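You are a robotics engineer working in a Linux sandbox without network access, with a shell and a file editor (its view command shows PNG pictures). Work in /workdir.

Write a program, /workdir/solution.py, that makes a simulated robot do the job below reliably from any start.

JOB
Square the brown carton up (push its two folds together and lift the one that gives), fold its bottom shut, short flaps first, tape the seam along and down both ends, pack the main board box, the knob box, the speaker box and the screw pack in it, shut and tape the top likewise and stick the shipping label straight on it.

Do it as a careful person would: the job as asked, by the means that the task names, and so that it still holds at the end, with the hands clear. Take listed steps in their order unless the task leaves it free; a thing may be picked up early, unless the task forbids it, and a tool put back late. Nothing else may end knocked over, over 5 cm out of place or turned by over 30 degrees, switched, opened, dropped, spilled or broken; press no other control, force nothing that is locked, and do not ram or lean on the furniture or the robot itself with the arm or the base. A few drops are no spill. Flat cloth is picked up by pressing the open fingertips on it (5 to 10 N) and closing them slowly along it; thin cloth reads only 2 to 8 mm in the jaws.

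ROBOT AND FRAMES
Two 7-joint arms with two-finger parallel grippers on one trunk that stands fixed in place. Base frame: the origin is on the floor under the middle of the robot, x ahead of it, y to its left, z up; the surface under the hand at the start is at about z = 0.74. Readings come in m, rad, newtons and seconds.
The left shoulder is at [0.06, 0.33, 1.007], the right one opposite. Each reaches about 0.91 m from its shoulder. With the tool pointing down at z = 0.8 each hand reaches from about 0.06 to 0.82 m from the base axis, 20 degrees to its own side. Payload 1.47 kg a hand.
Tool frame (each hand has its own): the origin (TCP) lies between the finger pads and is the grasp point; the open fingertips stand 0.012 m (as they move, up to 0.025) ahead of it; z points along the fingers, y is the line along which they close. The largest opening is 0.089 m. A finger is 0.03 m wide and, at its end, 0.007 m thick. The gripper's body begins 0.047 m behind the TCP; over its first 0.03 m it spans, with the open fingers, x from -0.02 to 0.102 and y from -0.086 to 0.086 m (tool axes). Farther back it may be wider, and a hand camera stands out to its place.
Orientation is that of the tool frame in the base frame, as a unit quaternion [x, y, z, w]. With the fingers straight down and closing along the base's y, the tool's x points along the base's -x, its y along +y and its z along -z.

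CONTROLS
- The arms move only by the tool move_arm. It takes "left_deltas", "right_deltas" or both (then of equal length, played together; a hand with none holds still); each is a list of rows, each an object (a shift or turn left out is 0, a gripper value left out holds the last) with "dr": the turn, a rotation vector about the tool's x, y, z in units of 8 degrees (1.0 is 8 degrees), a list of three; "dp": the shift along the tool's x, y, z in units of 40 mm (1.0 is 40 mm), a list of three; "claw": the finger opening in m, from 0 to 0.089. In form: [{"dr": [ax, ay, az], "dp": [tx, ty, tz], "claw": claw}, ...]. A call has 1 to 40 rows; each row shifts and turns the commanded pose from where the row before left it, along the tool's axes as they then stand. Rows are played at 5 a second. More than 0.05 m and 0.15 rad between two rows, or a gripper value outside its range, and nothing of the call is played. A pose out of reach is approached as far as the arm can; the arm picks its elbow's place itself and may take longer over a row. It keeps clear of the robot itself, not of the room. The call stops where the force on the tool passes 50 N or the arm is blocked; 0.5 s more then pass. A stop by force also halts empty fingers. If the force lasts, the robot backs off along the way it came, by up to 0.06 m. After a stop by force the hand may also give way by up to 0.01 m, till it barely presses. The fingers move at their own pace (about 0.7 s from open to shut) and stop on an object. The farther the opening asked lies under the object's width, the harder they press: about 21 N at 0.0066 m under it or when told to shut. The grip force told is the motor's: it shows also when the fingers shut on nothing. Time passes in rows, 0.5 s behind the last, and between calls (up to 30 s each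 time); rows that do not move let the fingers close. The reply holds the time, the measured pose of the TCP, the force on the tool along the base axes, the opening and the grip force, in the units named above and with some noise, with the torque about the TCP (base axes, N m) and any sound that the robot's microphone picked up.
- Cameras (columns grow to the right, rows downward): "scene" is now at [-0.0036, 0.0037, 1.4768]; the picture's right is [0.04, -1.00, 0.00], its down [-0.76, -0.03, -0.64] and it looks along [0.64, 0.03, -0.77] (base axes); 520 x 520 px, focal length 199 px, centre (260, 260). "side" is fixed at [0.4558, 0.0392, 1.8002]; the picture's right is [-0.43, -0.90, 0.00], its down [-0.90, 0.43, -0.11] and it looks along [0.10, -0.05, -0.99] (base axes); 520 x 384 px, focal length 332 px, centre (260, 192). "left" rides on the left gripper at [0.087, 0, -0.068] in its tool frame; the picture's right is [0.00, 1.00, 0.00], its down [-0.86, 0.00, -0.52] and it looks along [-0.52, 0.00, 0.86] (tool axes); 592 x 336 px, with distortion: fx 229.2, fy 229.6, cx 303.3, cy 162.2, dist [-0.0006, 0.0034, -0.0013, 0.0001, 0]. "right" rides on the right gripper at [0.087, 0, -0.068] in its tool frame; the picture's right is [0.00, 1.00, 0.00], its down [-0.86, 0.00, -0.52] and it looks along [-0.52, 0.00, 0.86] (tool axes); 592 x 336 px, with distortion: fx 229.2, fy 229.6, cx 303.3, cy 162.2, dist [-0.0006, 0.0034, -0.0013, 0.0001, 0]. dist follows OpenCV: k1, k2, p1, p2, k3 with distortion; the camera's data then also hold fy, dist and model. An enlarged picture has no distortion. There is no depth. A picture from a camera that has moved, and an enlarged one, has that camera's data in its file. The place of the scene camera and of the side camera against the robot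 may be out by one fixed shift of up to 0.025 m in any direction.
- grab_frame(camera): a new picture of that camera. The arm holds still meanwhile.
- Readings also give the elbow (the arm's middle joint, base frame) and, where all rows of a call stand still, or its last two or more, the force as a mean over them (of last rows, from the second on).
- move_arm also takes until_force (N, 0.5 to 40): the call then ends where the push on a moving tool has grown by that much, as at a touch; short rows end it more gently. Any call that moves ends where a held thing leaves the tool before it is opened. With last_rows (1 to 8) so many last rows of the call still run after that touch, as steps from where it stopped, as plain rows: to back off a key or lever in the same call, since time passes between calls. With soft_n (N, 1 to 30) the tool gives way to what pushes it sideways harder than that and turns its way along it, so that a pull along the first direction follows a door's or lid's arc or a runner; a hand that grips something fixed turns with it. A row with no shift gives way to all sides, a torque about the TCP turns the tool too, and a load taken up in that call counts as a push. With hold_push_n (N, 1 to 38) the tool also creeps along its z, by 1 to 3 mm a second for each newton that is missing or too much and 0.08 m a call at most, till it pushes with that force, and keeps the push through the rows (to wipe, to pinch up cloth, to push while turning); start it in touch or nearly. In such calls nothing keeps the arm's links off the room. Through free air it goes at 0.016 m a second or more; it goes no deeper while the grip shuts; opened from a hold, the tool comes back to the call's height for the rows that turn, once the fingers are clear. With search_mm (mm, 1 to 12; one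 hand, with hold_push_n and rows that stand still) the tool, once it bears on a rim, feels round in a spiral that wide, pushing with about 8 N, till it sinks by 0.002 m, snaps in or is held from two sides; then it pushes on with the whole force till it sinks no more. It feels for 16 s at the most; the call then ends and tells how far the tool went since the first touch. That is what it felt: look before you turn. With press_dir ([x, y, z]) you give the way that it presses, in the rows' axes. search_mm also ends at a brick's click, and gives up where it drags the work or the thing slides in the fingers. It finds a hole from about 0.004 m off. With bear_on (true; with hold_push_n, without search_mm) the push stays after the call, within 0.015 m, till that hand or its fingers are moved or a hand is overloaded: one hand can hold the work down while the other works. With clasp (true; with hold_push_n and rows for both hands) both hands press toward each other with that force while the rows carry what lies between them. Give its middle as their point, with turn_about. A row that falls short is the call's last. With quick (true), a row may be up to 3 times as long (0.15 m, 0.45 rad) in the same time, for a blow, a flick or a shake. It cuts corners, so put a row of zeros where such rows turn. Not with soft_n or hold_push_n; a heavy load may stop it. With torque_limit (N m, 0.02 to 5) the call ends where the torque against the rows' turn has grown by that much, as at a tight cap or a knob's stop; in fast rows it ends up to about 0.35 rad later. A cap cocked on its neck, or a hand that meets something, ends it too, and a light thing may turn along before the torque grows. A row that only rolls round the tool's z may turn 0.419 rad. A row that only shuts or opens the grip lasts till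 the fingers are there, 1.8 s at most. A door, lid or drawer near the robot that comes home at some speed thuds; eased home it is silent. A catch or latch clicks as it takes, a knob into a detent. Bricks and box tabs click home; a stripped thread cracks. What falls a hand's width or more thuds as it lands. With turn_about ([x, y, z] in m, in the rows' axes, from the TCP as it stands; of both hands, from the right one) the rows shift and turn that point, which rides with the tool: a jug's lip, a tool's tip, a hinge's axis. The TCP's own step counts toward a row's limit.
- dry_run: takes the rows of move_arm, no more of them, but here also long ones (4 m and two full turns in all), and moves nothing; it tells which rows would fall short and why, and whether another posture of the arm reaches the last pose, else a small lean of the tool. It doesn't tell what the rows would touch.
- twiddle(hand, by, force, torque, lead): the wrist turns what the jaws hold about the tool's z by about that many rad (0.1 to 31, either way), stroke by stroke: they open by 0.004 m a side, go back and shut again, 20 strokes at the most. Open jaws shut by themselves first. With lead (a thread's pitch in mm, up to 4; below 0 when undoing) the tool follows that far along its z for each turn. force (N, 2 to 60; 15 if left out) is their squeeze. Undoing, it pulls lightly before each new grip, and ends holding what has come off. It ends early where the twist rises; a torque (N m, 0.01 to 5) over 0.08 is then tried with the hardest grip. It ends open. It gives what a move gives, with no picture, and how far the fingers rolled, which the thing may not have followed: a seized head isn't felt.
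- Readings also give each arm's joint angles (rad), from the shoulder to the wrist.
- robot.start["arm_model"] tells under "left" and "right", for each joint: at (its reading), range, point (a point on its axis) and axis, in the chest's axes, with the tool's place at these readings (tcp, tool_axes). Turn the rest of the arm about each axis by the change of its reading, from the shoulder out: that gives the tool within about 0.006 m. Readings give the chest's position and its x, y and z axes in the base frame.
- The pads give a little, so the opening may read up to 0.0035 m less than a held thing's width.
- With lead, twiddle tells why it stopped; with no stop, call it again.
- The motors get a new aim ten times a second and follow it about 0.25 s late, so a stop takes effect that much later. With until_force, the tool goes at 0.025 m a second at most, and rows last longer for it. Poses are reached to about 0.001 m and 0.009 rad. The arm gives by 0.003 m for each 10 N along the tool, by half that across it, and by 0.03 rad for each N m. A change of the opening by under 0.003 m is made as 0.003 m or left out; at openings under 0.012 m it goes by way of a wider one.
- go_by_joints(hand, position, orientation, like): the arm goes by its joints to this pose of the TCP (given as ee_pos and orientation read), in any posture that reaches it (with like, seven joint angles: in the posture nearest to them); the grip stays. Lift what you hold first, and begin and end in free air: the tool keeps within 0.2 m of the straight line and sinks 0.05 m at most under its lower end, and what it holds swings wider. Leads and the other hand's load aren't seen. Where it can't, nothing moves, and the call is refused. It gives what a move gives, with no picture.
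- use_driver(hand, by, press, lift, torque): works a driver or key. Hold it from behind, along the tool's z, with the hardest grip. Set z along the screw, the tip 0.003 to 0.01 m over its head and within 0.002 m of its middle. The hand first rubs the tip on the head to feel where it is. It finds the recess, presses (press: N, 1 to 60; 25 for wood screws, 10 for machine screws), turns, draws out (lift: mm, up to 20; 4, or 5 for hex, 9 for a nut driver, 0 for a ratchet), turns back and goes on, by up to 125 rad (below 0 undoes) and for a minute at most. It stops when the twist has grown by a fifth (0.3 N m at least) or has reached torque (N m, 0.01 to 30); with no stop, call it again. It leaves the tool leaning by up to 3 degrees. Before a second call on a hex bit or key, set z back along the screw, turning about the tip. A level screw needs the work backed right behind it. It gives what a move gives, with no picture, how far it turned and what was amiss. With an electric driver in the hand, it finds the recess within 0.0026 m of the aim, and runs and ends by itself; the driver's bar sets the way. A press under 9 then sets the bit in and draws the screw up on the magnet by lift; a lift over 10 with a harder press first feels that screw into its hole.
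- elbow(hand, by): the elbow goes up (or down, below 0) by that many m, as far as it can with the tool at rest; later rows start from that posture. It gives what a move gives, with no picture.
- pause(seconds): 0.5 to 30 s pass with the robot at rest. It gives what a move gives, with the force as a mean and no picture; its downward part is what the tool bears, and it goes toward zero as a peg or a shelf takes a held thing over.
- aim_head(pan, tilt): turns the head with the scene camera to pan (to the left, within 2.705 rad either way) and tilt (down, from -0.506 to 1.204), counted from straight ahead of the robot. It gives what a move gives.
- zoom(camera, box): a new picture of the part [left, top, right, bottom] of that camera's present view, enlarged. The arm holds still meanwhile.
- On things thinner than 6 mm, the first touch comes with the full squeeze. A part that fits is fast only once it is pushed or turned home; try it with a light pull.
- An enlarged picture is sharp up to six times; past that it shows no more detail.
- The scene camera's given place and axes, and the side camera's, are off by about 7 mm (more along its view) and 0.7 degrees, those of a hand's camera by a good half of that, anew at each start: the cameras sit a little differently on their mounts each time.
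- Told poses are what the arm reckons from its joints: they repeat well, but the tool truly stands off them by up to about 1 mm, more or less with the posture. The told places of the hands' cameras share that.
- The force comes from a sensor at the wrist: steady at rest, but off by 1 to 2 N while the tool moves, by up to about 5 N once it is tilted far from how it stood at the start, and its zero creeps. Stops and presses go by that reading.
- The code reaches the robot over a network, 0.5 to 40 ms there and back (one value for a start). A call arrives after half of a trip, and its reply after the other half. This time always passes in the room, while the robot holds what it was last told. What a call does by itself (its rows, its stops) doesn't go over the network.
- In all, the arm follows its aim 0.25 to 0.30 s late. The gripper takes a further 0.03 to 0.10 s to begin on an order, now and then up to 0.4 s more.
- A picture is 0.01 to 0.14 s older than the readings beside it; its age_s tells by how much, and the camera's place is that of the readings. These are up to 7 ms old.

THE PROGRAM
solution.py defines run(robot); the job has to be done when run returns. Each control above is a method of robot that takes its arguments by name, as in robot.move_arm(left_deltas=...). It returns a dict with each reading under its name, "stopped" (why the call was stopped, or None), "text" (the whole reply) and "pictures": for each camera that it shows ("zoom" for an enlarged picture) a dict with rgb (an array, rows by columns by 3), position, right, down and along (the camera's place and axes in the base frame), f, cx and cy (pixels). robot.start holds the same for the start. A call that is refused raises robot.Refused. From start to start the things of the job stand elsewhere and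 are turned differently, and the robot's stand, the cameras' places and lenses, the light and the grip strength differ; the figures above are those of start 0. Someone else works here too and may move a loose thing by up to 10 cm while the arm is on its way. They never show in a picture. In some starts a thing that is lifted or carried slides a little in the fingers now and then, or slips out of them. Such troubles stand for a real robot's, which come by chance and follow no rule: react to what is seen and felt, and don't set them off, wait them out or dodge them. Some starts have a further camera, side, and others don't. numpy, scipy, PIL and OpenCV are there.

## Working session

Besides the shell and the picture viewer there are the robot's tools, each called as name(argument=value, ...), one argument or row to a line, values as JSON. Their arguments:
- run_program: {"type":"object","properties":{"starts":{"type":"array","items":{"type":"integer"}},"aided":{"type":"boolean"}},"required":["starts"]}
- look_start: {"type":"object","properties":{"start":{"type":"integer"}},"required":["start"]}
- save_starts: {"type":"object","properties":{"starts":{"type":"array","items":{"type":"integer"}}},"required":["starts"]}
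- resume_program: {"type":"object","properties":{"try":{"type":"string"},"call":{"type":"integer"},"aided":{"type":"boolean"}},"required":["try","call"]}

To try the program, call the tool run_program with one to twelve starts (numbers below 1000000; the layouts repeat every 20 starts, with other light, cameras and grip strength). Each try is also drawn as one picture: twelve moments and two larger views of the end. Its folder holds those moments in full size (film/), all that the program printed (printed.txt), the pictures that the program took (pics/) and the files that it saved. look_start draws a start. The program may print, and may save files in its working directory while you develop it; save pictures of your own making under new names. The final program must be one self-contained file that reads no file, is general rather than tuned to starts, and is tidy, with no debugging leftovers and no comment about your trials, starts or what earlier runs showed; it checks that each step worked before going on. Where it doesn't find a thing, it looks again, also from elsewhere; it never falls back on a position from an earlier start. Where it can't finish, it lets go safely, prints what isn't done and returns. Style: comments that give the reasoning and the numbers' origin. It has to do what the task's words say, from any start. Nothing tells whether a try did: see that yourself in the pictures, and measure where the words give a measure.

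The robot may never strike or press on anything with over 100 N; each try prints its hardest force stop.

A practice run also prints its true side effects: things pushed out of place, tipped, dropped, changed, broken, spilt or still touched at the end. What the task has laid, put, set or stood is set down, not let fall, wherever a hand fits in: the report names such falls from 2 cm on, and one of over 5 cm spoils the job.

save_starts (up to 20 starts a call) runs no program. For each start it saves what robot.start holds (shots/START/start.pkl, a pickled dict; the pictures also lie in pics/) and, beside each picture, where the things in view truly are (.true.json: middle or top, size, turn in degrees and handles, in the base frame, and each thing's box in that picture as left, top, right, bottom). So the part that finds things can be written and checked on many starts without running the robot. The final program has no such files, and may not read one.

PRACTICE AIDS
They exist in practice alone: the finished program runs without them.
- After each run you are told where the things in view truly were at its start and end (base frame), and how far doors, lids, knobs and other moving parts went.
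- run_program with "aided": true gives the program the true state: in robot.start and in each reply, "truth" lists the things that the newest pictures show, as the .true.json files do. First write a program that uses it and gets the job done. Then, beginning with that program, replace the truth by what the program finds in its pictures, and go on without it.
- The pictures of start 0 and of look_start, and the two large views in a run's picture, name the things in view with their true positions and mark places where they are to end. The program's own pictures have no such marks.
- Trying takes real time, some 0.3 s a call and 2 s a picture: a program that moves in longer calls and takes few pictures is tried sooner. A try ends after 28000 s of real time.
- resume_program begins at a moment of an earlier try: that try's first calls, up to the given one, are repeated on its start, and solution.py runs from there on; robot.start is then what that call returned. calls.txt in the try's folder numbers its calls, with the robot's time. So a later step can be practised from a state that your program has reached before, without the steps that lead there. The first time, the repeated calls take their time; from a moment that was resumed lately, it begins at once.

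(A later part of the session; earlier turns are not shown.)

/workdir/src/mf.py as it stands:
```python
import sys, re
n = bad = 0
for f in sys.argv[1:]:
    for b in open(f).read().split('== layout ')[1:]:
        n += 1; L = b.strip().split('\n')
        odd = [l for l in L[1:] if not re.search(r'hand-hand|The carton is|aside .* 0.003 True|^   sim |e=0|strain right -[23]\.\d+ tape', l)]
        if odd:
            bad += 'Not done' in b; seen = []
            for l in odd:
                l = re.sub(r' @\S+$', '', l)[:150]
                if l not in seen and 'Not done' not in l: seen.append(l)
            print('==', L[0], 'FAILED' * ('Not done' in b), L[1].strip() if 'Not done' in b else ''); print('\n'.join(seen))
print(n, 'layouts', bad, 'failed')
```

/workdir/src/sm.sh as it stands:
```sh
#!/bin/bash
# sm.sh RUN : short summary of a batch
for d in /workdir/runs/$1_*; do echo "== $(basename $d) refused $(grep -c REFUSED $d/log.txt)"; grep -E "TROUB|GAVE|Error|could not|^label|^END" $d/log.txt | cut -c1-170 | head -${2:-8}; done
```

run_program(
  starts=[73,75,78,60,74,62,64,65,67,68,70,72],
  aided=true,
)

```text
start 73: the program ran to its end; ended at 654 s after 341 calls; force stops 0; side effects: none; picture: runs/068_start73/film.png
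truly, at the start (base frame, m): brown carton middle [0.36, -0.083, 0.742], turned -93.0 degrees; main board box middle [0.417, 0.318, 0.753], turned -161.0 degrees; brown carton inside top [0.318, -0.081, 0.833], turned -93.0 degrees; knob box middle [0.304, 0.31, 0.754], turned 27.0 degrees; speaker box middle [0.422, 0.106, 0.755], turned 46.0 degrees; screw pack middle [0.331, 0.083, 0.756], turned 6.0 degrees; shipping label middle [0.505, 0.139, 0.815], turned -88.0 degrees; label feeder middle [0.531, 0.14, 0.777], turned -88.0 degrees; brown carton left top flap middle [0.451, -0.062, 0.749], turned to 0.0 degrees (shut 90.0, open 0.0); brown carton front top flap middle [0.454, -0.088, 0.742], turned to 0.0 degrees (shut 90.0, open 0.0); brown carton left wall middle [0.361, -0.058, 0.749], turned to 2.0 degrees (shut 90.0, open 0.0); brown carton back top flap middle [0.445, -0.267, 0.752], turned to 0.0 degrees (shut 90.0, open 0.0); brown carton back wall middle [0.351, -0.263, 0.752], turned to 178.0 degrees (shut 90.0, open 0.0); brown carton left bottom flap middle [0.271, -0.053, 0.749], turned to 0.0 degrees (shut 90.0, open 0.0); brown carton front bottom flap middle [0.266, -0.078, 0.742], turned to 0.0 degrees (shut 90.0, open 0.0); brown carton back bottom flap middle [0.257, -0.258, 0.752], turned to 0.0 degrees (shut 90.0, open 0.0)
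truly, at the end (base frame, m): brown carton middle [0.379, -0.141, 0.79], turned 90.0 degrees; main board box middle [0.417, 0.318, 0.753], turned -161.0 degrees; brown carton inside top [0.471, -0.141, 0.748], turned 90.0 degrees; knob box middle [0.304, 0.31, 0.754], turned 27.0 degrees; speaker box middle [0.54, 0.261, 0.755], turned -179.0 degrees; screw pack middle [0.331, 0.083, 0.756], turned 6.0 degrees; shipping label middle [0.505, 0.139, 0.815], turned -88.0 degrees; brown carton left top flap middle [0.471, -0.254, 0.88], turned to 0.0 degrees (shut 90.0, open 0.0); blue tape gun middle [0.463, -0.525, 0.769], turned 19.0 degrees; brown carton left wall middle [0.471, -0.254, 0.79], turned to 87.9 degrees (shut 90.0, open 0.0); brown carton front top flap middle [0.379, -0.141, 0.884], turned to -0.1 degrees (shut 90.0, open 0.0)
truly, parts that move: brown carton left top flap turns from 90 (shut) to 0 (open) degrees: 0 at the start, 0 to 0 on the way, 0 at the end; brown carton front top flap turns from 90 (shut) to 0 (open) degrees: 0 at the start, -0.1 to 4.1 on the way, -0.1 at the end; brown carton left wall turns from 90 (shut) to 0 (open) degrees: 2 at the start, 2 to 135 on the way, 87.9 at the end; brown carton back top flap turns from 90 (shut) to 0 (open) degrees: 0 at the start, -2.2 to 1.4 on the way, -0.5 at the end; brown carton back wall turns from 90 (shut) to 0 (open) degrees: 178 at the start, 45 to 178 on the way, 92.1 at the end; brown carton left bottom flap turns from 90 (shut) to 0 (open) degrees: 0 at the start, 0 to 114.8 on the way, 89.8 at the end; brown carton front bottom flap turns from 90 (shut) to 0 (open) degrees: 0 at the start, -1.4 to 90.3 on the way, 90 at the end; brown carton back bottom flap turns from 90 (shut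) to 0 (open) degrees: 0 at the start, -1.5 to 90.3 on the way, 90.1 at the end

start 75: the program ran to its end; ended at 735 s after 390 calls; force stops 0; side effects: none; picture: runs/068_start75/film.png
truly, at the start (base frame, m): main board box middle [0.3, 0.107, 0.753], turned -89.0 degrees; brown carton inside top [0.294, -0.067, 0.833], turned -90.0 degrees; knob box middle [0.306, 0.235, 0.754], turned -64.0 degrees; speaker box middle [0.509, 0.259, 0.755], turned 135.0 degrees; screw pack middle [0.441, 0.155, 0.756], turned -120.0 degrees; shipping label middle [0.594, 0.109, 0.815], turned -65.0 degrees; brown carton left wall middle [0.336, -0.041, 0.749], turned to 2.0 degrees (shut 90.0, open 0.0); label feeder middle [0.618, 0.12, 0.777], turned -65.0 degrees; brown carton left top flap middle [0.426, -0.041, 0.749], turned to 0.0 degrees (shut 90.0, open 0.0); brown carton front top flap middle [0.43, -0.066, 0.742], turned to 0.0 degrees (shut 90.0, open 0.0); brown carton back wall middle [0.336, -0.246, 0.752], turned to 178.0 degrees (shut 90.0, open 0.0); brown carton back top flap middle [0.43, -0.246, 0.752], turned to 0.0 degrees (shut 90.0, open 0.0); brown carton left bottom flap middle [0.246, -0.041, 0.749], turned to 0.0 degrees (shut 90.0, open 0.0); brown carton front bottom flap middle [0.242, -0.067, 0.742], turned to 0.0 degrees (shut 90.0, open 0.0); brown carton back bottom flap middle [0.242, -0.246, 0.752], turned to 0.0 degrees (shut 90.0, open 0.0); foam bin middle [0.863, 0.27, 1.103], turned -90.0 degrees
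truly, at the end (base frame, m): brown carton middle [0.379, -0.134, 0.79], turned 90.0 degrees; main board box middle [0.412, -0.188, 0.76], turned 6.0 degrees; brown carton inside top [0.471, -0.135, 0.748], turned 90.0 degrees; knob box middle [0.404, -0.082, 0.761], turned -179.0 degrees; speaker box middle [0.509, 0.259, 0.755], turned 135.0 degrees; screw pack middle [0.441, 0.155, 0.756], turned -120.0 degrees; shipping label middle [0.594, 0.109, 0.815], turned -65.0 degrees; brown carton left top flap middle [0.471, -0.251, 0.88], turned to -0.0 degrees (shut 90.0, open 0.0); blue tape gun middle [0.478, -0.525, 0.769], turned 6.0 degrees; brown carton left wall middle [0.471, -0.251, 0.79], turned to 89.4 degrees (shut 90.0, open 0.0); brown carton front top flap middle [0.379, -0.134, 0.884], turned to -0.2 degrees (shut 90.0, open 0.0)
truly, parts that move: brown carton left wall turns from 90 (shut) to 0 (open) degrees: 2 at the start, 2 to 135 on the way, 89.4 at the end; brown carton left top flap turns from 90 (shut) to 0 (open) degrees: 0 at the start, 0 to 0 on the way, -0 at the end; brown carton front top flap turns from 90 (shut) to 0 (open) degrees: 0 at the start, -0.2 to 3.6 on the way, -0.2 at the end; brown carton back wall turns from 90 (shut) to 0 (open) degrees: 178 at the start, 45 to 178 on the way, 90.6 at the end; brown carton back top flap turns from 90 (shut) to 0 (open) degrees: 0 at the start, -2 to 1.2 on the way, -0.3 at the end; brown carton left bottom flap turns from 90 (shut) to 0 (open) degrees: 0 at the start, 0 to 110.5 on the way, 89.7 at the end; brown carton front bottom flap turns from 90 (shut) to 0 (open) degrees: 0 at the start, -0.3 to 90.3 on the way, 90 at the end; brown carton back bottom flap turns from 90 (shut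) to 0 (open) degrees: 0 at the start, -0.3 to 90.3 on the way, 90 at the end

start 78: the program ran to its end; ended at 1221 s after 595 calls; force stops 0; side effects: none; picture: runs/068_start78/film.png
truly, at the start (base frame, m): brown carton middle [0.565, -0.2, 0.742], turned -90.0 degrees; main board box middle [0.519, -0.019, 0.753], turned 153.0 degrees; brown carton inside top [0.523, -0.2, 0.833], turned -90.0 degrees; knob box middle [0.47, 0.095, 0.754], turned -87.0 degrees; speaker box middle [0.455, 0.163, 0.755], turned 162.0 degrees; screw pack middle [0.539, 0.165, 0.756], turned 124.0 degrees; shipping label middle [0.685, 0.04, 0.815], turned -90.0 degrees; brown carton left bottom flap middle [0.475, -0.175, 0.749], turned to 0.0 degrees (shut 90.0, open 0.0); brown carton front bottom flap middle [0.471, -0.2, 0.742], turned to 0.0 degrees (shut 90.0, open 0.0); brown carton back bottom flap middle [0.471, -0.38, 0.752], turned to 0.0 degrees (shut 90.0, open 0.0); label feeder middle [0.711, 0.04, 0.777], turned -90.0 degrees; brown carton left wall middle [0.565, -0.175, 0.749], turned to 2.0 degrees (shut 90.0, open 0.0); brown carton back wall middle [0.565, -0.38, 0.752], turned to 178.0 degrees (shut 90.0, open 0.0); brown carton left top flap middle [0.655, -0.175, 0.749], turned to 0.0 degrees (shut 90.0, open 0.0); brown carton front top flap middle [0.659, -0.2, 0.742], turned to 0.0 degrees (shut 90.0, open 0.0)
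truly, at the end (base frame, m): brown carton middle [0.503, -0.263, 0.79], turned -177.0 degrees; main board box middle [0.554, -0.231, 0.76], turned -85.0 degrees; brown carton inside top [0.498, -0.171, 0.748], turned -177.0 degrees; knob box middle [0.452, -0.243, 0.761], turned -87.0 degrees; speaker box middle [0.535, -0.158, 0.762], turned 4.0 degrees; screw pack middle [0.461, -0.162, 0.764], turned 151.0 degrees; shipping label middle [0.497, -0.133, 0.84], turned -87.0 degrees; brown carton front top flap middle [0.501, -0.217, 0.838], turned to 90.1 degrees (shut 90.0, open 0.0); brown carton right top flap middle [0.427, -0.175, 0.834], turned to 89.9 degrees (shut 90.0, open 0.0); brown carton right wall middle [0.381, -0.178, 0.79], turned to 89.8 degrees (shut 90.0, open 0.0); blue tape gun middle [0.591, -0.625, 0.769], turned 10.0 degrees
truly, parts that move: brown carton left bottom flap turns from 90 (shut) to 0 (open) degrees: 0 at the start, 0 to 110.4 on the way, 89.7 at the end; brown carton front bottom flap turns from 90 (shut) to 0 (open) degrees: 0 at the start, -0.2 to 90.3 on the way, 90 at the end; brown carton back bottom flap turns from 90 (shut) to 0 (open) degrees: 0 at the start, 0 to 90.3 on the way, 90 at the end; brown carton left wall turns from 90 (shut) to 0 (open) degrees: 2 at the start, 2 to 135 on the way, 89.8 at the end; brown carton back wall turns from 90 (shut) to 0 (open) degrees: 178 at the start, 45 to 178 on the way, 90.2 at the end; brown carton left top flap turns from 90 (shut) to 0 (open) degrees: 0 at the start, 0 to 110.8 on the way, 89.9 at the end; brown carton front top flap turns from 90 (shut) to 0 (open) degrees: 0 at the start, -0.5 to 90.3 on the way, 90.1 at the end; brown carton right bottom flap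 turns from 90 (shut) to 0 (open) degrees: -0 at the start, -0 to 111.3 on the way, 89.8 at the end

start 60: the program ran to its end; ended at 1145 s after 548 calls; force stops 0; side effects: none; picture: runs/068_start60/film.png
truly, at the start (base frame, m): brown carton middle [0.543, -0.144, 0.742], turned -80.0 degrees; main board box middle [0.538, 0.083, 0.753], turned -99.0 degrees; brown carton inside top [0.501, -0.151, 0.833], turned -80.0 degrees; knob box middle [0.495, 0.215, 0.754], turned 154.0 degrees; speaker box middle [0.635, 0.261, 0.755], turned -141.0 degrees; screw pack middle [0.806, -0.064, 0.756], turned -28.0 degrees; shipping label middle [0.742, 0.205, 0.815], turned -94.0 degrees; brown carton left bottom flap middle [0.45, -0.134, 0.749], turned to 0.0 degrees (shut 90.0, open 0.0); brown carton front bottom flap middle [0.45, -0.16, 0.742], turned to 0.0 degrees (shut 90.0, open 0.0); brown carton left wall middle [0.539, -0.119, 0.749], turned to 2.0 degrees (shut 90.0, open 0.0); brown carton back bottom flap middle [0.48, -0.337, 0.752], turned to 0.0 degrees (shut 90.0, open 0.0); brown carton back wall middle [0.573, -0.322, 0.752], turned to 178.0 degrees (shut 90.0, open 0.0); brown carton left top flap middle [0.627, -0.105, 0.749], turned to 0.0 degrees (shut 90.0, open 0.0); brown carton front top flap middle [0.636, -0.129, 0.742], turned to 0.0 degrees (shut 90.0, open 0.0); brown carton back top flap middle [0.665, -0.306, 0.752], turned to 0.0 degrees (shut 90.0, open 0.0)
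truly, at the end (base frame, m): brown carton middle [0.537, -0.261, 0.79], turned -176.0 degrees; main board box middle [0.586, -0.229, 0.76], turned 95.0 degrees; brown carton inside top [0.53, -0.17, 0.748], turned -176.0 degrees; knob box middle [0.483, -0.242, 0.761], turned 93.0 degrees; speaker box middle [0.564, -0.158, 0.762], turned 95.0 degrees; screw pack middle [0.492, -0.164, 0.764], turned -16.0 degrees; shipping label middle [0.525, -0.134, 0.841], turned -86.0 degrees; brown carton front top flap middle [0.533, -0.216, 0.838], turned to 90.1 degrees (shut 90.0, open 0.0); brown carton right top flap middle [0.456, -0.174, 0.834], turned to 89.9 degrees (shut 90.0, open 0.0); brown carton right wall middle [0.411, -0.178, 0.79], turned to 88.4 degrees (shut 90.0, open 0.0)
truly, parts that move: brown carton left bottom flap turns from 90 (shut) to 0 (open) degrees: 0 at the start, 0 to 108.2 on the way, 89.7 at the end; brown carton front bottom flap turns from 90 (shut) to 0 (open) degrees: 0 at the start, 0 to 90.3 on the way, 90 at the end; brown carton left wall turns from 90 (shut) to 0 (open) degrees: 2 at the start, 2 to 135 on the way, 88.4 at the end; brown carton back bottom flap turns from 90 (shut) to 0 (open) degrees: 0 at the start, -1.7 to 90.3 on the way, 90 at the end; brown carton back wall turns from 90 (shut) to 0 (open) degrees: 178 at the start, 45 to 178 on the way, 91.6 at the end; brown carton left top flap turns from 90 (shut) to 0 (open) degrees: 0 at the start, 0 to 111.7 on the way, 89.9 at the end; brown carton front top flap turns from 90 (shut) to 0 (open) degrees: 0 at the start, -1 to 90.3 on the way, 90.1 at the end; brown carton back top flap turns from 90 (shut) to 0 (open) degrees: 0 at the start, -2 to 90.3 on the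 way, 90.1 at the end

start 74: the program ran to its end; ended at 1249 s after 604 calls; force stops 0; side effects: none; picture: runs/068_start74/film.png
truly, at the start (base frame, m): brown carton middle [0.537, -0.222, 0.742], turned -84.0 degrees; main board box middle [0.588, 0.084, 0.753], turned 103.0 degrees; brown carton inside top [0.495, -0.226, 0.833], turned -84.0 degrees; knob box middle [0.786, 0.145, 0.754], turned 144.0 degrees; speaker box middle [0.553, 0.203, 0.755], turned 44.0 degrees; screw pack middle [0.639, -0.029, 0.756], turned -130.0 degrees; shipping label middle [0.753, -0.007, 0.815], turned -110.0 degrees; brown carton left bottom flap middle [0.445, -0.206, 0.749], turned to 0.0 degrees (shut 90.0, open 0.0); brown carton front bottom flap middle [0.444, -0.232, 0.742], turned to 0.0 degrees (shut 90.0, open 0.0); brown carton left wall middle [0.534, -0.197, 0.749], turned to 2.0 degrees (shut 90.0, open 0.0); brown carton back bottom flap middle [0.462, -0.411, 0.752], turned to 0.0 degrees (shut 90.0, open 0.0); brown carton back wall middle [0.555, -0.401, 0.752], turned to 178.0 degrees (shut 90.0, open 0.0); brown carton left top flap middle [0.624, -0.188, 0.749], turned to 0.0 degrees (shut 90.0, open 0.0); brown carton front top flap middle [0.63, -0.212, 0.742], turned to 0.0 degrees (shut 90.0, open 0.0); brown carton back top flap middle [0.649, -0.391, 0.752], turned to 0.0 degrees (shut 90.0, open 0.0)
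truly, at the end (base frame, m): brown carton middle [0.536, -0.261, 0.79], turned -176.0 degrees; main board box middle [0.582, -0.229, 0.76], turned -85.0 degrees; brown carton inside top [0.53, -0.169, 0.748], turned -176.0 degrees; knob box middle [0.482, -0.241, 0.761], turned 94.0 degrees; speaker box middle [0.564, -0.158, 0.762], turned -86.0 degrees; screw pack middle [0.492, -0.162, 0.764], turned -101.0 degrees; shipping label middle [0.525, -0.132, 0.841], turned -87.0 degrees; brown carton front top flap middle [0.533, -0.215, 0.838], turned to 90.1 degrees (shut 90.0, open 0.0); brown carton right top flap middle [0.457, -0.173, 0.834], turned to 89.9 degrees (shut 90.0, open 0.0); brown carton right wall middle [0.411, -0.177, 0.79], turned to 88.7 degrees (shut 90.0, open 0.0)
truly, parts that move: brown carton left bottom flap turns from 90 (shut) to 0 (open) degrees: 0 at the start, 0 to 109.2 on the way, 89.7 at the end; brown carton front bottom flap turns from 90 (shut) to 0 (open) degrees: 0 at the start, 0 to 90.3 on the way, 90 at the end; brown carton left wall turns from 90 (shut) to 0 (open) degrees: 2 at the start, 2 to 135 on the way, 88.7 at the end; brown carton back bottom flap turns from 90 (shut) to 0 (open) degrees: 0 at the start, -1.6 to 90.3 on the way, 90 at the end; brown carton back wall turns from 90 (shut) to 0 (open) degrees: 178 at the start, 45 to 178 on the way, 91.3 at the end; brown carton left top flap turns from 90 (shut) to 0 (open) degrees: 0 at the start, 0 to 111.8 on the way, 89.9 at the end; brown carton front top flap turns from 90 (shut) to 0 (open) degrees: 0 at the start, -1.2 to 90.3 on the way, 90.1 at the end; brown carton back top flap turns from 90 (shut) to 0 (open) degrees: 0 at the start, -2.2 to 90.3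 on the way, 90.1 at the end

start 62: the program ran to its end; ended at 536 s after 280 calls; force stops 0; side effects: none; picture: runs/068_start62/film.png
truly, at the start (base frame, m): main board box middle [0.473, 0.063, 0.753], turned 20.0 degrees; brown carton inside top [0.433, -0.161, 0.833], turned -81.0 degrees; knob box middle [0.55, 0.209, 0.754], turned -59.0 degrees; speaker box middle [0.704, 0.267, 0.755], turned -123.0 degrees; screw pack middle [0.609, 0.072, 0.756], turned 85.0 degrees; shipping label middle [0.685, 0.14, 0.815], turned -90.0 degrees; brown carton left bottom flap middle [0.382, -0.143, 0.749], turned to 0.0 degrees (shut 90.0, open 0.0); brown carton front bottom flap middle [0.382, -0.169, 0.742], turned to 0.0 degrees (shut 90.0, open 0.0); brown carton back bottom flap middle [0.409, -0.346, 0.752], turned to 0.0 degrees (shut 90.0, open 0.0); brown carton left wall middle [0.471, -0.13, 0.749], turned to 2.0 degrees (shut 90.0, open 0.0); brown carton back wall middle [0.502, -0.332, 0.752], turned to 178.0 degrees (shut 90.0, open 0.0); brown carton left top flap middle [0.56, -0.116, 0.749], turned to 0.0 degrees (shut 90.0, open 0.0); brown carton front top flap middle [0.568, -0.141, 0.742], turned to 0.0 degrees (shut 90.0, open 0.0); brown carton back top flap middle [0.594, -0.319, 0.752], turned to 0.0 degrees (shut 90.0, open 0.0); pad board middle [0.64, 0.845, 0.747], turned -90.0 degrees; end bar middle [0.67, 0.917, 0.763], turned -90.0 degrees
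truly, at the end (base frame, m): brown carton middle [0.526, -0.39, 0.742], turned 29.0 degrees; main board box middle [0.441, 0.203, 0.753], turned -179.0 degrees; brown carton inside top [0.547, -0.426, 0.833], turned 29.0 degrees; knob box middle [0.55, 0.209, 0.754], turned -59.0 degrees; speaker box middle [0.704, 0.267, 0.755], turned -123.0 degrees; screw pack middle [0.609, 0.072, 0.756], turned 85.0 degrees; shipping label middle [0.685, 0.14, 0.815], turned -90.0 degrees; brown carton back wall middle [0.528, -0.389, 0.925], turned to 90.8 degrees (shut 90.0, open 0.0); brown carton back top flap middle [0.482, -0.307, 0.925], turned to 0.8 degrees (shut 90.0, open 0.0); brown carton left wall middle [0.425, -0.447, 0.834], turned to 89.2 degrees (shut 90.0, open 0.0); brown carton left top flap middle [0.381, -0.368, 0.834], turned to 0.0 degrees (shut 90.0, open 0.0); brown carton left bottom flap middle [0.487, -0.463, 0.833], turned to 89.7 degrees (shut 90.0, open 0.0); brown carton back bottom flap middle [0.552, -0.431, 0.88], turned to 89.3 degrees (shut 90.0, open 0.0); brown carton front bottom flap middle [0.55, -0.432, 0.787], turned to 89.4 degrees (shut 90.0, open 0.0); brown carton right wall middle [0.629, -0.332, 0.834], turned to 89.2 degrees (shut 90.0, open 0.0); brown carton front top flap middle [0.48, -0.308, 0.743], turned to 1.2 degrees (shut 90.0, open 0.0)
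truly, parts that move: brown carton left bottom flap turns from 90 (shut) to 0 (open) degrees: 0 at the start, 0 to 111 on the way, 89.7 at the end; brown carton front bottom flap turns from 90 (shut) to 0 (open) degrees: 0 at the start, -0.2 to 90.3 on the way, 89.4 at the end; brown carton back bottom flap turns from 90 (shut) to 0 (open) degrees: 0 at the start, -0.1 to 90.3 on the way, 89.3 at the end; brown carton left wall turns from 90 (shut) to 0 (open) degrees: 2 at the start, 2 to 135 on the way, 89.2 at the end; brown carton back wall turns from 90 (shut) to 0 (open) degrees: 178 at the start, 45 to 178 on the way, 90.8 at the end; brown carton left top flap turns from 90 (shut) to 0 (open) degrees: 0 at the start, 0 to 0 on the way, 0 at the end; brown carton front top flap turns from 90 (shut) to 0 (open) degrees: 0 at the start, 0 to 2.5 on the way, 1.2 at the end; brown carton back top flap turns from 90 (shut) to 0 (open) degrees: 0 at the start, -1.3 to 1.4 on the way, 0.8 at the end

start 64: the program ran to its end; ended at 1125 s after 551 calls; force stops 0; side effects: none; picture: runs/068_start64/film.png
truly, at the start (base frame, m): brown carton middle [0.615, -0.1, 0.742], turned -90.0 degrees; main board box middle [0.482, 0.114, 0.753], turned 134.0 degrees; brown carton inside top [0.573, -0.1, 0.833], turned -90.0 degrees; knob box middle [0.518, 0.235, 0.754], turned -75.0 degrees; speaker box middle [0.612, 0.129, 0.755], turned 58.0 degrees; screw pack middle [0.632, 0.28, 0.756], turned 66.0 degrees; shipping label middle [0.735, 0.14, 0.815], turned -90.0 degrees; brown carton left bottom flap middle [0.525, -0.075, 0.749], turned to 0.0 degrees (shut 90.0, open 0.0); brown carton front bottom flap middle [0.521, -0.1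, 0.742], turned to 0.0 degrees (shut 90.0, open 0.0); brown carton back bottom flap middle [0.521, -0.28, 0.752], turned to 0.0 degrees (shut 90.0, open 0.0); brown carton left wall middle [0.615, -0.075, 0.749], turned to 2.0 degrees (shut 90.0, open 0.0); brown carton back wall middle [0.615, -0.28, 0.752], turned to 178.0 degrees (shut 90.0, open 0.0); brown carton left top flap middle [0.705, -0.075, 0.749], turned to 0.0 degrees (shut 90.0, open 0.0); brown carton front top flap middle [0.709, -0.1, 0.742], turned to 0.0 degrees (shut 90.0, open 0.0); brown carton back top flap middle [0.709, -0.28, 0.752], turned to 0.0 degrees (shut 90.0, open 0.0); label feeder middle [0.761, 0.14, 0.777], turned -90.0 degrees
truly, at the end (base frame, m): brown carton middle [0.54, -0.259, 0.79], turned -176.0 degrees; main board box middle [0.589, -0.227, 0.76], turned -85.0 degrees; brown carton inside top [0.533, -0.167, 0.748], turned -176.0 degrees; knob box middle [0.487, -0.24, 0.761], turned -86.0 degrees; speaker box middle [0.569, -0.155, 0.762], turned -86.0 degrees; screw pack middle [0.496, -0.16, 0.764], turned -17.0 degrees; shipping label middle [0.526, -0.133, 0.84], turned -87.0 degrees; brown carton front top flap middle [0.537, -0.213, 0.838], turned to 90.1 degrees (shut 90.0, open 0.0); brown carton right top flap middle [0.459, -0.171, 0.834], turned to 89.9 degrees (shut 90.0, open 0.0); brown carton right wall middle [0.414, -0.175, 0.79], turned to 87.9 degrees (shut 90.0, open 0.0)
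truly, parts that move: brown carton left bottom flap turns from 90 (shut) to 0 (open) degrees: 0 at the start, 0 to 107.8 on the way, 89.7 at the end; brown carton front bottom flap turns from 90 (shut) to 0 (open) degrees: 0 at the start, -0.2 to 90.3 on the way, 90 at the end; brown carton back bottom flap turns from 90 (shut) to 0 (open) degrees: 0 at the start, -1.4 to 90.3 on the way, 90 at the end; brown carton left wall turns from 90 (shut) to 0 (open) degrees: 2 at the start, 2 to 135 on the way, 87.9 at the end; brown carton back wall turns from 90 (shut) to 0 (open) degrees: 178 at the start, 45 to 178 on the way, 92.1 at the end; brown carton left top flap turns from 90 (shut) to 0 (open) degrees: 0 at the start, -0.3 to 111.2 on the way, 89.9 at the end; brown carton front top flap turns from 90 (shut) to 0 (open) degrees: 0 at the start, -1.3 to 90.3 on the way, 90.1 at the end; brown carton back top flap turns from 90 (shut) to 0 (open) degrees: 0 at the start, -2.1 to 90.3 on the way, 90.1 at the end

start 65: the program ran to its end; ended at 1104 s after 542 calls; force stops 0; side effects: none; picture: runs/068_start65/film.png
truly, at the start (base frame, m): brown carton middle [0.514, -0.086, 0.742], turned -88.0 degrees; main board box middle [0.456, 0.124, 0.753], turned -83.0 degrees; brown carton inside top [0.472, -0.087, 0.833], turned -88.0 degrees; knob box middle [0.385, 0.24, 0.754], turned -177.0 degrees; speaker box middle [0.591, 0.246, 0.755], turned -108.0 degrees; screw pack middle [0.449, 0.292, 0.756], turned 6.0 degrees; shipping label middle [0.615, 0.126, 0.815], turned -86.0 degrees; brown carton back bottom flap middle [0.425, -0.269, 0.752], turned to 0.0 degrees (shut 90.0, open 0.0); label feeder middle [0.641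, 0.128, 0.777], turned -86.0 degrees; brown carton front bottom flap middle [0.42, -0.089, 0.742], turned to 0.0 degrees (shut 90.0, open 0.0); brown carton left bottom flap middle [0.423, -0.064, 0.749], turned to 0.0 degrees (shut 90.0, open 0.0); brown carton back wall middle [0.519, -0.266, 0.752], turned to 178.0 degrees (shut 90.0, open 0.0); brown carton left wall middle [0.513, -0.061, 0.749], turned to 2.0 degrees (shut 90.0, open 0.0); brown carton back top flap middle [0.613, -0.263, 0.752], turned to 0.0 degrees (shut 90.0, open 0.0); brown carton left top flap middle [0.603, -0.058, 0.749], turned to 0.0 degrees (shut 90.0, open 0.0); brown carton front top flap middle [0.607, -0.083, 0.742], turned to 0.0 degrees (shut 90.0, open 0.0)
truly, at the end (base frame, m): brown carton middle [0.5, -0.297, 0.79], turned -179.0 degrees; main board box middle [0.55, -0.268, 0.76], turned 92.0 degrees; brown carton inside top [0.499, -0.205, 0.748], turned -179.0 degrees; knob box middle [0.45, -0.274, 0.761], turned -90.0 degrees; speaker box middle [0.534, -0.194, 0.762], turned 1.0 degrees; screw pack middle [0.463, -0.194, 0.764], turned 42.0 degrees; shipping label middle [0.494, -0.168, 0.84], turned -90.0 degrees; brown carton front top flap middle [0.499, -0.251, 0.838], turned to 90.1 degrees (shut 90.0, open 0.0); blue tape gun middle [0.517, -0.486, 0.769], turned 5.0 degrees; brown carton right top flap middle [0.426, -0.205, 0.834], turned to 89.9 degrees (shut 90.0, open 0.0); brown carton right wall middle [0.38, -0.207, 0.79], turned to 88.7 degrees (shut 90.0, open 0.0); brown carton left top flap middle [0.568, -0.205, 0.834], turned to 89.9 degrees (shut 90.0, open 0.0); brown carton back top flap middle [0.494, -0.159, 0.838], turned to 90.1 degrees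 (shut 90.0, open 0.0); brown carton front bottom flap middle [0.499, -0.251, 0.742], turned to 90.0 degrees (shut 90.0, open 0.0)
truly, parts that move: brown carton back bottom flap turns from 90 (shut) to 0 (open) degrees: 0 at the start, -0.2 to 90.3 on the way, 90 at the end; brown carton front bottom flap turns from 90 (shut) to 0 (open) degrees: 0 at the start, 0 to 90.3 on the way, 90 at the end; brown carton left bottom flap turns from 90 (shut) to 0 (open) degrees: 0 at the start, 0 to 111.4 on the way, 89.7 at the end; brown carton back wall turns from 90 (shut) to 0 (open) degrees: 178 at the start, 45 to 178 on the way, 91.3 at the end; brown carton left wall turns from 90 (shut) to 0 (open) degrees: 2 at the start, 2 to 135 on the way, 88.7 at the end; brown carton back top flap turns from 90 (shut) to 0 (open) degrees: 0 at the start, -1.6 to 90.3 on the way, 90.1 at the end; brown carton left top flap turns from 90 (shut) to 0 (open) degrees: 0 at the start, 0 to 111.8 on the way, 89.9 at the end; brown carton front top flap turns from 90 (shut) to 0 (open) degrees: 0 at the start, -0.2 to 90.3 on the way, 90.1 at the end

start 67: the program ran to its end; ended at 1343 s after 639 calls; force stops 0; side effects: none; picture: runs/068_start67/film.png
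truly, at the start (base frame, m): brown carton middle [0.624, -0.137, 0.742], turned -86.0 degrees; main board box middle [0.508, 0.041, 0.753], turned -172.0 degrees; brown carton inside top [0.582, -0.14, 0.833], turned -86.0 degrees; knob box middle [0.533, 0.179, 0.754], turned -113.0 degrees; speaker box middle [0.619, 0.043, 0.755], turned 177.0 degrees; screw pack middle [0.651, 0.241, 0.756], turned -29.0 degrees; shipping label middle [0.7, 0.091, 0.815], turned -92.0 degrees; brown carton left bottom flap middle [0.532, -0.118, 0.749], turned to 0.0 degrees (shut 90.0, open 0.0); brown carton front bottom flap middle [0.53, -0.144, 0.742], turned to 0.0 degrees (shut 90.0, open 0.0); brown carton back bottom flap middle [0.542, -0.323, 0.752], turned to 0.0 degrees (shut 90.0, open 0.0); brown carton left wall middle [0.622, -0.112, 0.749], turned to 2.0 degrees (shut 90.0, open 0.0); brown carton back wall middle [0.636, -0.317, 0.752], turned to 178.0 degrees (shut 90.0, open 0.0); label feeder middle [0.726, 0.09, 0.777], turned -92.0 degrees; brown carton left top flap middle [0.712, -0.106, 0.749], turned to 0.0 degrees (shut 90.0, open 0.0); brown carton front top flap middle [0.717, -0.131, 0.742], turned to 0.0 degrees (shut 90.0, open 0.0); brown carton back top flap middle [0.729, -0.31, 0.752], turned to 0.0 degrees (shut 90.0, open 0.0)
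truly, at the end (base frame, m): brown carton middle [0.531, -0.295, 0.79], turned -179.0 degrees; main board box middle [0.584, -0.267, 0.76], turned -89.0 degrees; brown carton inside top [0.53, -0.204, 0.748], turned -179.0 degrees; knob box middle [0.482, -0.273, 0.761], turned -89.0 degrees; speaker box middle [0.567, -0.195, 0.762], turned 1.0 degrees; screw pack middle [0.496, -0.195, 0.764], turned -29.0 degrees; shipping label middle [0.524, -0.168, 0.84], turned -89.0 degrees; brown carton front top flap middle [0.53, -0.25, 0.838], turned to 90.1 degrees (shut 90.0, open 0.0); brown carton right top flap middle [0.457, -0.204, 0.834], turned to 89.9 degrees (shut 90.0, open 0.0); brown carton right wall middle [0.411, -0.205, 0.79], turned to 88.8 degrees (shut 90.0, open 0.0); brown carton back top flap middle [0.526, -0.158, 0.838], turned to 90.1 degrees (shut 90.0, open 0.0)
truly, parts that move: brown carton left bottom flap turns from 90 (shut) to 0 (open) degrees: 0 at the start, 0 to 109.9 on the way, 89.7 at the end; brown carton front bottom flap turns from 90 (shut) to 0 (open) degrees: 0 at the start, -0.3 to 90.3 on the way, 90 at the end; brown carton back bottom flap turns from 90 (shut) to 0 (open) degrees: 0 at the start, -1.5 to 90.3 on the way, 90 at the end; brown carton left wall turns from 90 (shut) to 0 (open) degrees: 2 at the start, 2 to 135 on the way, 88.8 at the end; brown carton back wall turns from 90 (shut) to 0 (open) degrees: 178 at the start, 45 to 178 on the way, 91.2 at the end; brown carton left top flap turns from 90 (shut) to 0 (open) degrees: 0 at the start, 0 to 111.6 on the way, 89.9 at the end; brown carton front top flap turns from 90 (shut) to 0 (open) degrees: 0 at the start, -0.7 to 90.3 on the way, 90.1 at the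 end; brown carton back top flap turns from 90 (shut) to 0 (open) degrees: 0 at the start, -1.1 to 90.3 on the way, 90.1 at the end

start 68: the program ran to its end; ended at 1055 s after 523 calls; force stops 0; side effects: none; picture: runs/068_start68/film.png
truly, at the start (base frame, m): brown carton middle [0.526, -0.094, 0.742], turned -97.0 degrees; main board box middle [0.436, 0.13, 0.753], turned 7.0 degrees; brown carton inside top [0.484, -0.089, 0.833], turned -97.0 degrees; knob box middle [0.428, 0.34, 0.754], turned 98.0 degrees; speaker box middle [0.54, 0.244, 0.755], turned -107.0 degrees; screw pack middle [0.524, 0.374, 0.756], turned -34.0 degrees; shipping label middle [0.669, 0.197, 0.815], turned -72.0 degrees; brown carton left bottom flap middle [0.44, -0.058, 0.749], turned to 0.0 degrees (shut 90.0, open 0.0); brown carton front bottom flap middle [0.433, -0.083, 0.742], turned to 0.0 degrees (shut 90.0, open 0.0); brown carton left wall middle [0.529, -0.069, 0.749], turned to 2.0 degrees (shut 90.0, open 0.0); brown carton back bottom flap middle [0.411, -0.261, 0.752], turned to 0.0 degrees (shut 90.0, open 0.0); brown carton back wall middle [0.505, -0.272, 0.752], turned to 178.0 degrees (shut 90.0, open 0.0); brown carton left top flap middle [0.619, -0.08, 0.749], turned to 0.0 degrees (shut 90.0, open 0.0); brown carton front top flap middle [0.619, -0.105, 0.742], turned to 0.0 degrees (shut 90.0, open 0.0); brown carton back top flap middle [0.598, -0.284, 0.752], turned to 0.0 degrees (shut 90.0, open 0.0); leaflet middle [0.813, -0.146, 0.873], turned -103.0 degrees
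truly, at the end (base frame, m): brown carton middle [0.505, -0.261, 0.79], turned -176.0 degrees; main board box middle [0.557, -0.227, 0.76], turned -83.0 degrees; brown carton inside top [0.498, -0.169, 0.748], turned -176.0 degrees; knob box middle [0.452, -0.24, 0.761], turned 91.0 degrees; speaker box middle [0.535, -0.154, 0.762], turned 94.0 degrees; screw pack middle [0.463, -0.159, 0.764], turned -104.0 degrees; shipping label middle [0.489, -0.134, 0.84], turned -86.0 degrees; brown carton front top flap middle [0.501, -0.215, 0.838], turned to 90.1 degrees (shut 90.0, open 0.0); brown carton right top flap middle [0.426, -0.174, 0.834], turned to 89.9 degrees (shut 90.0, open 0.0); brown carton right wall middle [0.38, -0.178, 0.79], turned to 89.2 degrees (shut 90.0, open 0.0); blue tape gun middle [0.636, -0.505, 0.769], turned 10.0 degrees
truly, parts that move: brown carton left bottom flap turns from 90 (shut) to 0 (open) degrees: 0 at the start, 0 to 112.4 on the way, 89.7 at the end; brown carton front bottom flap turns from 90 (shut) to 0 (open) degrees: 0 at the start, -0.2 to 90.3 on the way, 90 at the end; brown carton left wall turns from 90 (shut) to 0 (open) degrees: 2 at the start, 2 to 135 on the way, 89.2 at the end; brown carton back bottom flap turns from 90 (shut) to 0 (open) degrees: 0 at the start, -0.4 to 90.3 on the way, 90 at the end; brown carton back wall turns from 90 (shut) to 0 (open) degrees: 178 at the start, 45 to 178 on the way, 90.8 at the end; brown carton left top flap turns from 90 (shut) to 0 (open) degrees: 0 at the start, 0 to 111.9 on the way, 89.9 at the end; brown carton front top flap turns from 90 (shut) to 0 (open) degrees: 0 at the start, -0.1 to 90.3 on the way, 90.1 at the end; brown carton back top flap turns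 from 90 (shut) to 0 (open) degrees: 0 at the start, -2.3 to 90.3 on the way, 90.1 at the end

start 70: the program ran to its end; ended at 1202 s after 582 calls; force stops 0; side effects: none; picture: runs/068_start70/film.png
truly, at the start (base frame, m): brown carton middle [0.445, -0.116, 0.742], turned -88.0 degrees; main board box middle [0.423, 0.089, 0.753], turned 17.0 degrees; brown carton inside top [0.403, -0.117, 0.833], turned -88.0 degrees; knob box middle [0.45, 0.229, 0.754], turned 26.0 degrees; speaker box middle [0.585, 0.295, 0.755], turned 97.0 degrees; screw pack middle [0.566, 0.136, 0.756], turned -119.0 degrees; shipping label middle [0.676, 0.128, 0.815], turned -84.0 degrees; brown carton left bottom flap middle [0.354, -0.094, 0.749], turned to 0.0 degrees (shut 90.0, open 0.0); brown carton left wall middle [0.444, -0.091, 0.749], turned to 2.0 degrees (shut 90.0, open 0.0); brown carton front bottom flap middle [0.351, -0.119, 0.742], turned to 0.0 degrees (shut 90.0, open 0.0); brown carton left top flap middle [0.534, -0.087, 0.749], turned to 0.0 degrees (shut 90.0, open 0.0); brown carton front top flap middle [0.539, -0.112, 0.742], turned to 0.0 degrees (shut 90.0, open 0.0); brown carton back bottom flap middle [0.358, -0.299, 0.752], turned to 0.0 degrees (shut 90.0, open 0.0); brown carton back wall middle [0.452, -0.296, 0.752], turned to 178.0 degrees (shut 90.0, open 0.0); brown carton back top flap middle [0.546, -0.292, 0.752], turned to 0.0 degrees (shut 90.0, open 0.0); label feeder middle [0.702, 0.131, 0.777], turned -84.0 degrees
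truly, at the end (base frame, m): brown carton middle [0.502, -0.263, 0.79], turned -176.0 degrees; main board box middle [0.556, -0.229, 0.76], turned -84.0 degrees; brown carton inside top [0.495, -0.171, 0.748], turned -176.0 degrees; knob box middle [0.45, -0.243, 0.761], turned 93.0 degrees; speaker box middle [0.532, -0.156, 0.762], turned -86.0 degrees; screw pack middle [0.459, -0.163, 0.764], turned -138.0 degrees; shipping label middle [0.488, -0.135, 0.84], turned -86.0 degrees; brown carton front top flap middle [0.499, -0.217, 0.838], turned to 90.1 degrees (shut 90.0, open 0.0); brown carton right top flap middle [0.424, -0.176, 0.834], turned to 89.9 degrees (shut 90.0, open 0.0); blue tape gun middle [0.59, -0.573, 0.769], turned -13.0 degrees; brown carton right wall middle [0.379, -0.179, 0.79], turned to 89.8 degrees (shut 90.0, open 0.0)
truly, parts that move: brown carton left bottom flap turns from 90 (shut) to 0 (open) degrees: 0 at the start, 0 to 112.9 on the way, 89.7 at the end; brown carton left wall turns from 90 (shut) to 0 (open) degrees: 2 at the start, 2 to 135 on the way, 89.8 at the end; brown carton front bottom flap turns from 90 (shut) to 0 (open) degrees: 0 at the start, 0 to 90.3 on the way, 90 at the end; brown carton left top flap turns from 90 (shut) to 0 (open) degrees: 0 at the start, 0 to 111.2 on the way, 89.9 at the end; brown carton front top flap turns from 90 (shut) to 0 (open) degrees: 0 at the start, -0.3 to 90.3 on the way, 90.1 at the end; brown carton back bottom flap turns from 90 (shut) to 0 (open) degrees: 0 at the start, -0.1 to 90.3 on the way, 90 at the end; brown carton back wall turns from 90 (shut) to 0 (open) degrees: 178 at the start, 45 to 178 on the way, 90.2 at the end; brown carton back top flap turns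 from 90 (shut) to 0 (open) degrees: 0 at the start, -1.8 to 90.3 on the way, 90.1 at the end

start 72: the program ran to its end; ended at 1126 s after 560 calls; force stops 0; side effects: none; picture: runs/068_start72/film.png
truly, at the start (base frame, m): brown carton middle [0.456, -0.193, 0.742], turned -77.0 degrees; main board box middle [0.404, 0.038, 0.753], turned -105.0 degrees; brown carton inside top [0.415, -0.202, 0.833], turned -77.0 degrees; knob box middle [0.621, 0.226, 0.754], turned 86.0 degrees; speaker box middle [0.513, 0.136, 0.755], turned -59.0 degrees; screw pack middle [0.419, 0.142, 0.756], turned -115.0 degrees; shipping label middle [0.618, 0.055, 0.815], turned -93.0 degrees; label feeder middle [0.644, 0.054, 0.777], turned -93.0 degrees; brown carton left bottom flap middle [0.363, -0.188, 0.749], turned to 0.0 degrees (shut 90.0, open 0.0); brown carton left wall middle [0.45, -0.169, 0.749], turned to 2.0 degrees (shut 90.0, open 0.0); brown carton front bottom flap middle [0.364, -0.214, 0.742], turned to 0.0 degrees (shut 90.0, open 0.0); brown carton back bottom flap middle [0.404, -0.389, 0.752], turned to 0.0 degrees (shut 90.0, open 0.0); brown carton left top flap middle [0.538, -0.149, 0.749], turned to 0.0 degrees (shut 90.0, open 0.0); brown carton back wall middle [0.495, -0.369, 0.752], turned to 178.0 degrees (shut 90.0, open 0.0); brown carton front top flap middle [0.547, -0.172, 0.742], turned to 0.0 degrees (shut 90.0, open 0.0); brown carton back top flap middle [0.587, -0.348, 0.752], turned to 0.0 degrees (shut 90.0, open 0.0)
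truly, at the end (base frame, m): brown carton middle [0.505, -0.296, 0.79], turned -179.0 degrees; main board box middle [0.557, -0.265, 0.76], turned 92.0 degrees; brown carton inside top [0.502, -0.204, 0.748], turned -179.0 degrees; knob box middle [0.451, -0.273, 0.761], turned 90.0 degrees; speaker box middle [0.538, -0.194, 0.762], turned 1.0 degrees; screw pack middle [0.467, -0.193, 0.764], turned -139.0 degrees; shipping label middle [0.496, -0.168, 0.84], turned -89.0 degrees; brown carton front top flap middle [0.503, -0.25, 0.838], turned to 90.1 degrees (shut 90.0, open 0.0); brown carton right top flap middle [0.43, -0.205, 0.834], turned to 89.9 degrees (shut 90.0, open 0.0); brown carton right wall middle [0.385, -0.207, 0.79], turned to 89.3 degrees (shut 90.0, open 0.0); blue tape gun middle [0.6, -0.558, 0.769], turned 3.0 degrees; brown carton back top flap middle [0.499, -0.158, 0.838], turned to 90.1 degrees (shut 90.0, open 0.0); brown carton left top flap middle [0.573, -0.203, 0.834], turned to 89.9 degrees (shut 90.0, open 0.0); brown carton front bottom flap middle [0.503, -0.25, 0.742], turned to 90.0 degrees (shut 90.0, open 0.0)
truly, parts that move: brown carton left bottom flap turns from 90 (shut) to 0 (open) degrees: 0 at the start, 0 to 110.2 on the way, 89.7 at the end; brown carton left wall turns from 90 (shut) to 0 (open) degrees: 2 at the start, 2 to 135 on the way, 89.3 at the end; brown carton front bottom flap turns from 90 (shut) to 0 (open) degrees: 0 at the start, -0.2 to 90.3 on the way, 90 at the end; brown carton back bottom flap turns from 90 (shut) to 0 (open) degrees: 0 at the start, 0 to 90.3 on the way, 90 at the end; brown carton left top flap turns from 90 (shut) to 0 (open) degrees: 0 at the start, 0 to 112.5 on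 the way, 89.9 at the end; brown carton back wall turns from 90 (shut) to 0 (open) degrees: 178 at the start, 45 to 178 on the way, 90.7 at the end; brown carton front top flap turns from 90 (shut) to 0 (open) degrees: 0 at the start, -0.1 to 90.3 on the way, 90.1 at the end; brown carton back top flap turns from 90 (shut) to 0 (open) degrees: 0 at the start, -1.9 to 90.3 on the way, 90.1 at the end
```

```bash
cd /workdir/src; ./sm.sh 068 7; python3 mf.py /tmp/mc.txt
```

```text
== 068_start60 refused 0
TROUBLE call 293 the knob box is not where it was run/<lambda>/pack/take/expect
label (array([-1.9,  1.1,  0. ]), array([0. , 0. , 0.2])) 1.0
END call 548 t=1144 cpu=114 ([0.537, -0.261, 0.79], -176.0, 90) ftf=90.1 rtf=89.9 rw=88.4
== 068_start62 refused 0
TROUBLE call 50 the main board box slipped out of the fingers run/make_room/move_aside/shift/set_down/reach/transit/move/play/call/call
TROUBLE call 200 the gun has caught on the carton run/tape/pin_and_roll/run_gun/bear/expect
TROUBLE call 225 the right hand does not reach that far run/tape/pin_and_roll/bring_back/carry/approach/reach/expect
TROUBLE call 241 the right hand does not reach that far run/tape/pin_and_roll/bring_back/carry/approach/reach/expect
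TROUBLE call 257 the right hand does not reach that far run/tape/pin_and_roll/bring_back/carry/approach/reach/expect
TROUBLE call 273 the right hand does not reach that far run/tape/pin_and_roll/bring_back/carry/approach/reach/expect
GAVE UP
== 068_start64 refused 0
TROUBLE call 471 the gun slipped out of the fingers run/<lambda>/put_gun/move_gun/set_down/touch/<genexpr>/play/call/call
label (array([0.6, 2.1, 0. ]), array([ 0. ,  0. , -0.6])) 1.0
END call 551 t=1124 cpu=106 ([0.54, -0.259, 0.79], -176.0, 90) ftf=90.1 rtf=89.9 rw=87.9
== 068_start65 refused 0
label (array([ 1.1, -0.4,  0. ]), array([ 0. ,  0. , -0.4])) 1.0
END call 542 t=1104 cpu=90 ([0.5, -0.297, 0.79], -179.0, 90) btf=90.1 fbf=90.0 ftf=90.1 ltf=89.9 rtf=89.9 rw=88.7
== 068_start67 refused 0
TROUBLE call 218 the gun slipped out of the fingers run/<lambda>/put_gun/move_gun/set_down/reach/transit/move/play/call/call
TROUBLE call 370 the knob box is not where it was run/<lambda>/pack/take/expect
label (array([2.6, 0.7, 0. ]), array([0. , 0. , 0.6])) 1.0
END call 639 t=1342 cpu=160 ([0.531, -0.295, 0.79], -179.0, 90) btf=90.1 ftf=90.1 rtf=89.9 rw=88.8
== 068_start68 refused 0
label (array([3.8, 0.8, 0. ]), array([ 0. ,  0. , -0.2])) 1.0
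END call 523 t=1055 cpu=92 ([0.505, -0.261, 0.79], -176.0, 90) ftf=90.1 rtf=89.9 rw=89.2
== 068_start70 refused 0
TROUBLE call 442 the gun has slid in the fingers run/tape/pin_and_roll/run_gun/expect
label (array([2.9, 0.2, 0. ]), array([ 0. ,  0. , -0.1])) 1.0
END call 582 t=1201 cpu=120 ([0.502, -0.263, 0.79], -176.0, 90) ftf=90.1 rtf=89.9 rw=89.8
== 068_start72 refused 0
label (array([2.7, 0.3, 0. ]), array([0. , 0. , 0.2])) 1.0
END call 560 t=1126 cpu=95 ([0.505, -0.296, 0.79], -179.0, 90) btf=90.1 fbf=90.0 ftf=90.1 ltf=89.9 rtf=89.9 rw=89.3
== 068_start73 refused 0
TROUBLE call 278 the main board box has been moved run/<lambda>/pack/take/expect
TROUBLE call 292 the main board box has been moved run/<lambda>/pack/take/expect
TROUBLE call 306 the main board box has been moved run/<lambda>/pack/take/expect
TROUBLE call 320 the main board box has been moved run/<lambda>/pack/take/expect
TROUBLE call 334 the main board box has been moved run/<lambda>/pack/take/expect
GAVE UP
END call 341 t=654 cpu=82 ([0.379, -0.141, 0.79], 90.0, 90) ftf=-0.1 ltf=0.0 lw=87.9
== 068_start74 refused 0
TROUBLE call 269 the main board box slipped out of the fingers run/<lambda>/pack/move/play/call/call
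label (array([-1.9, -1.2,  0. ]), array([ 0. ,  0. , -0.4])) 1.0
END call 604 t=1248 cpu=126 ([0.536, -0.261, 0.79], -176.0, 90) ftf=90.1 rtf=89.9 rw=88.7
== 068_start75 refused 0
TROUBLE call 323 the speaker box has been moved run/<lambda>/pack/take/expect
TROUBLE call 338 the speaker box has been moved run/<lambda>/pack/take/expect
TROUBLE call 353 the speaker box has been moved run/<lambda>/pack/take/expect
TROUBLE call 368 the speaker box has been moved run/<lambda>/pack/take/expect
TROUBLE call 383 the speaker box has been moved run/<lambda>/pack/take/expect
GAVE UP
END call 390 t=735 cpu=86 None ftf=-0.2 ltf=-0.0 lw=89.4
== 068_start78 refused 0
TROUBLE call 297 the fingers met something at the knob box run/<lambda>/pack/take/lift
label (array([-2.2, -1.8,  0. ]), array([0., 0., 0.])) 1.0
END call 595 t=1220 cpu=117 ([0.503, -0.263, 0.79], -177.0, 90) ftf=90.1 rtf=89.9 rw=89.8
== 1  
   hand left main board box -0.001 square_up:522/push_folds:545
== 5  
   hand left label 0.000 square_up:522/push_folds:549
   hand left main board box -0.001 square_up:522/push_folds:545
== 6  
   links left carton 0.024 pack:908/set_down:251
== 7  
   load left label -0.001 make_room:446/move_aside:456/shift:474/take:226/lift:242
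18 layouts 0 failed
```

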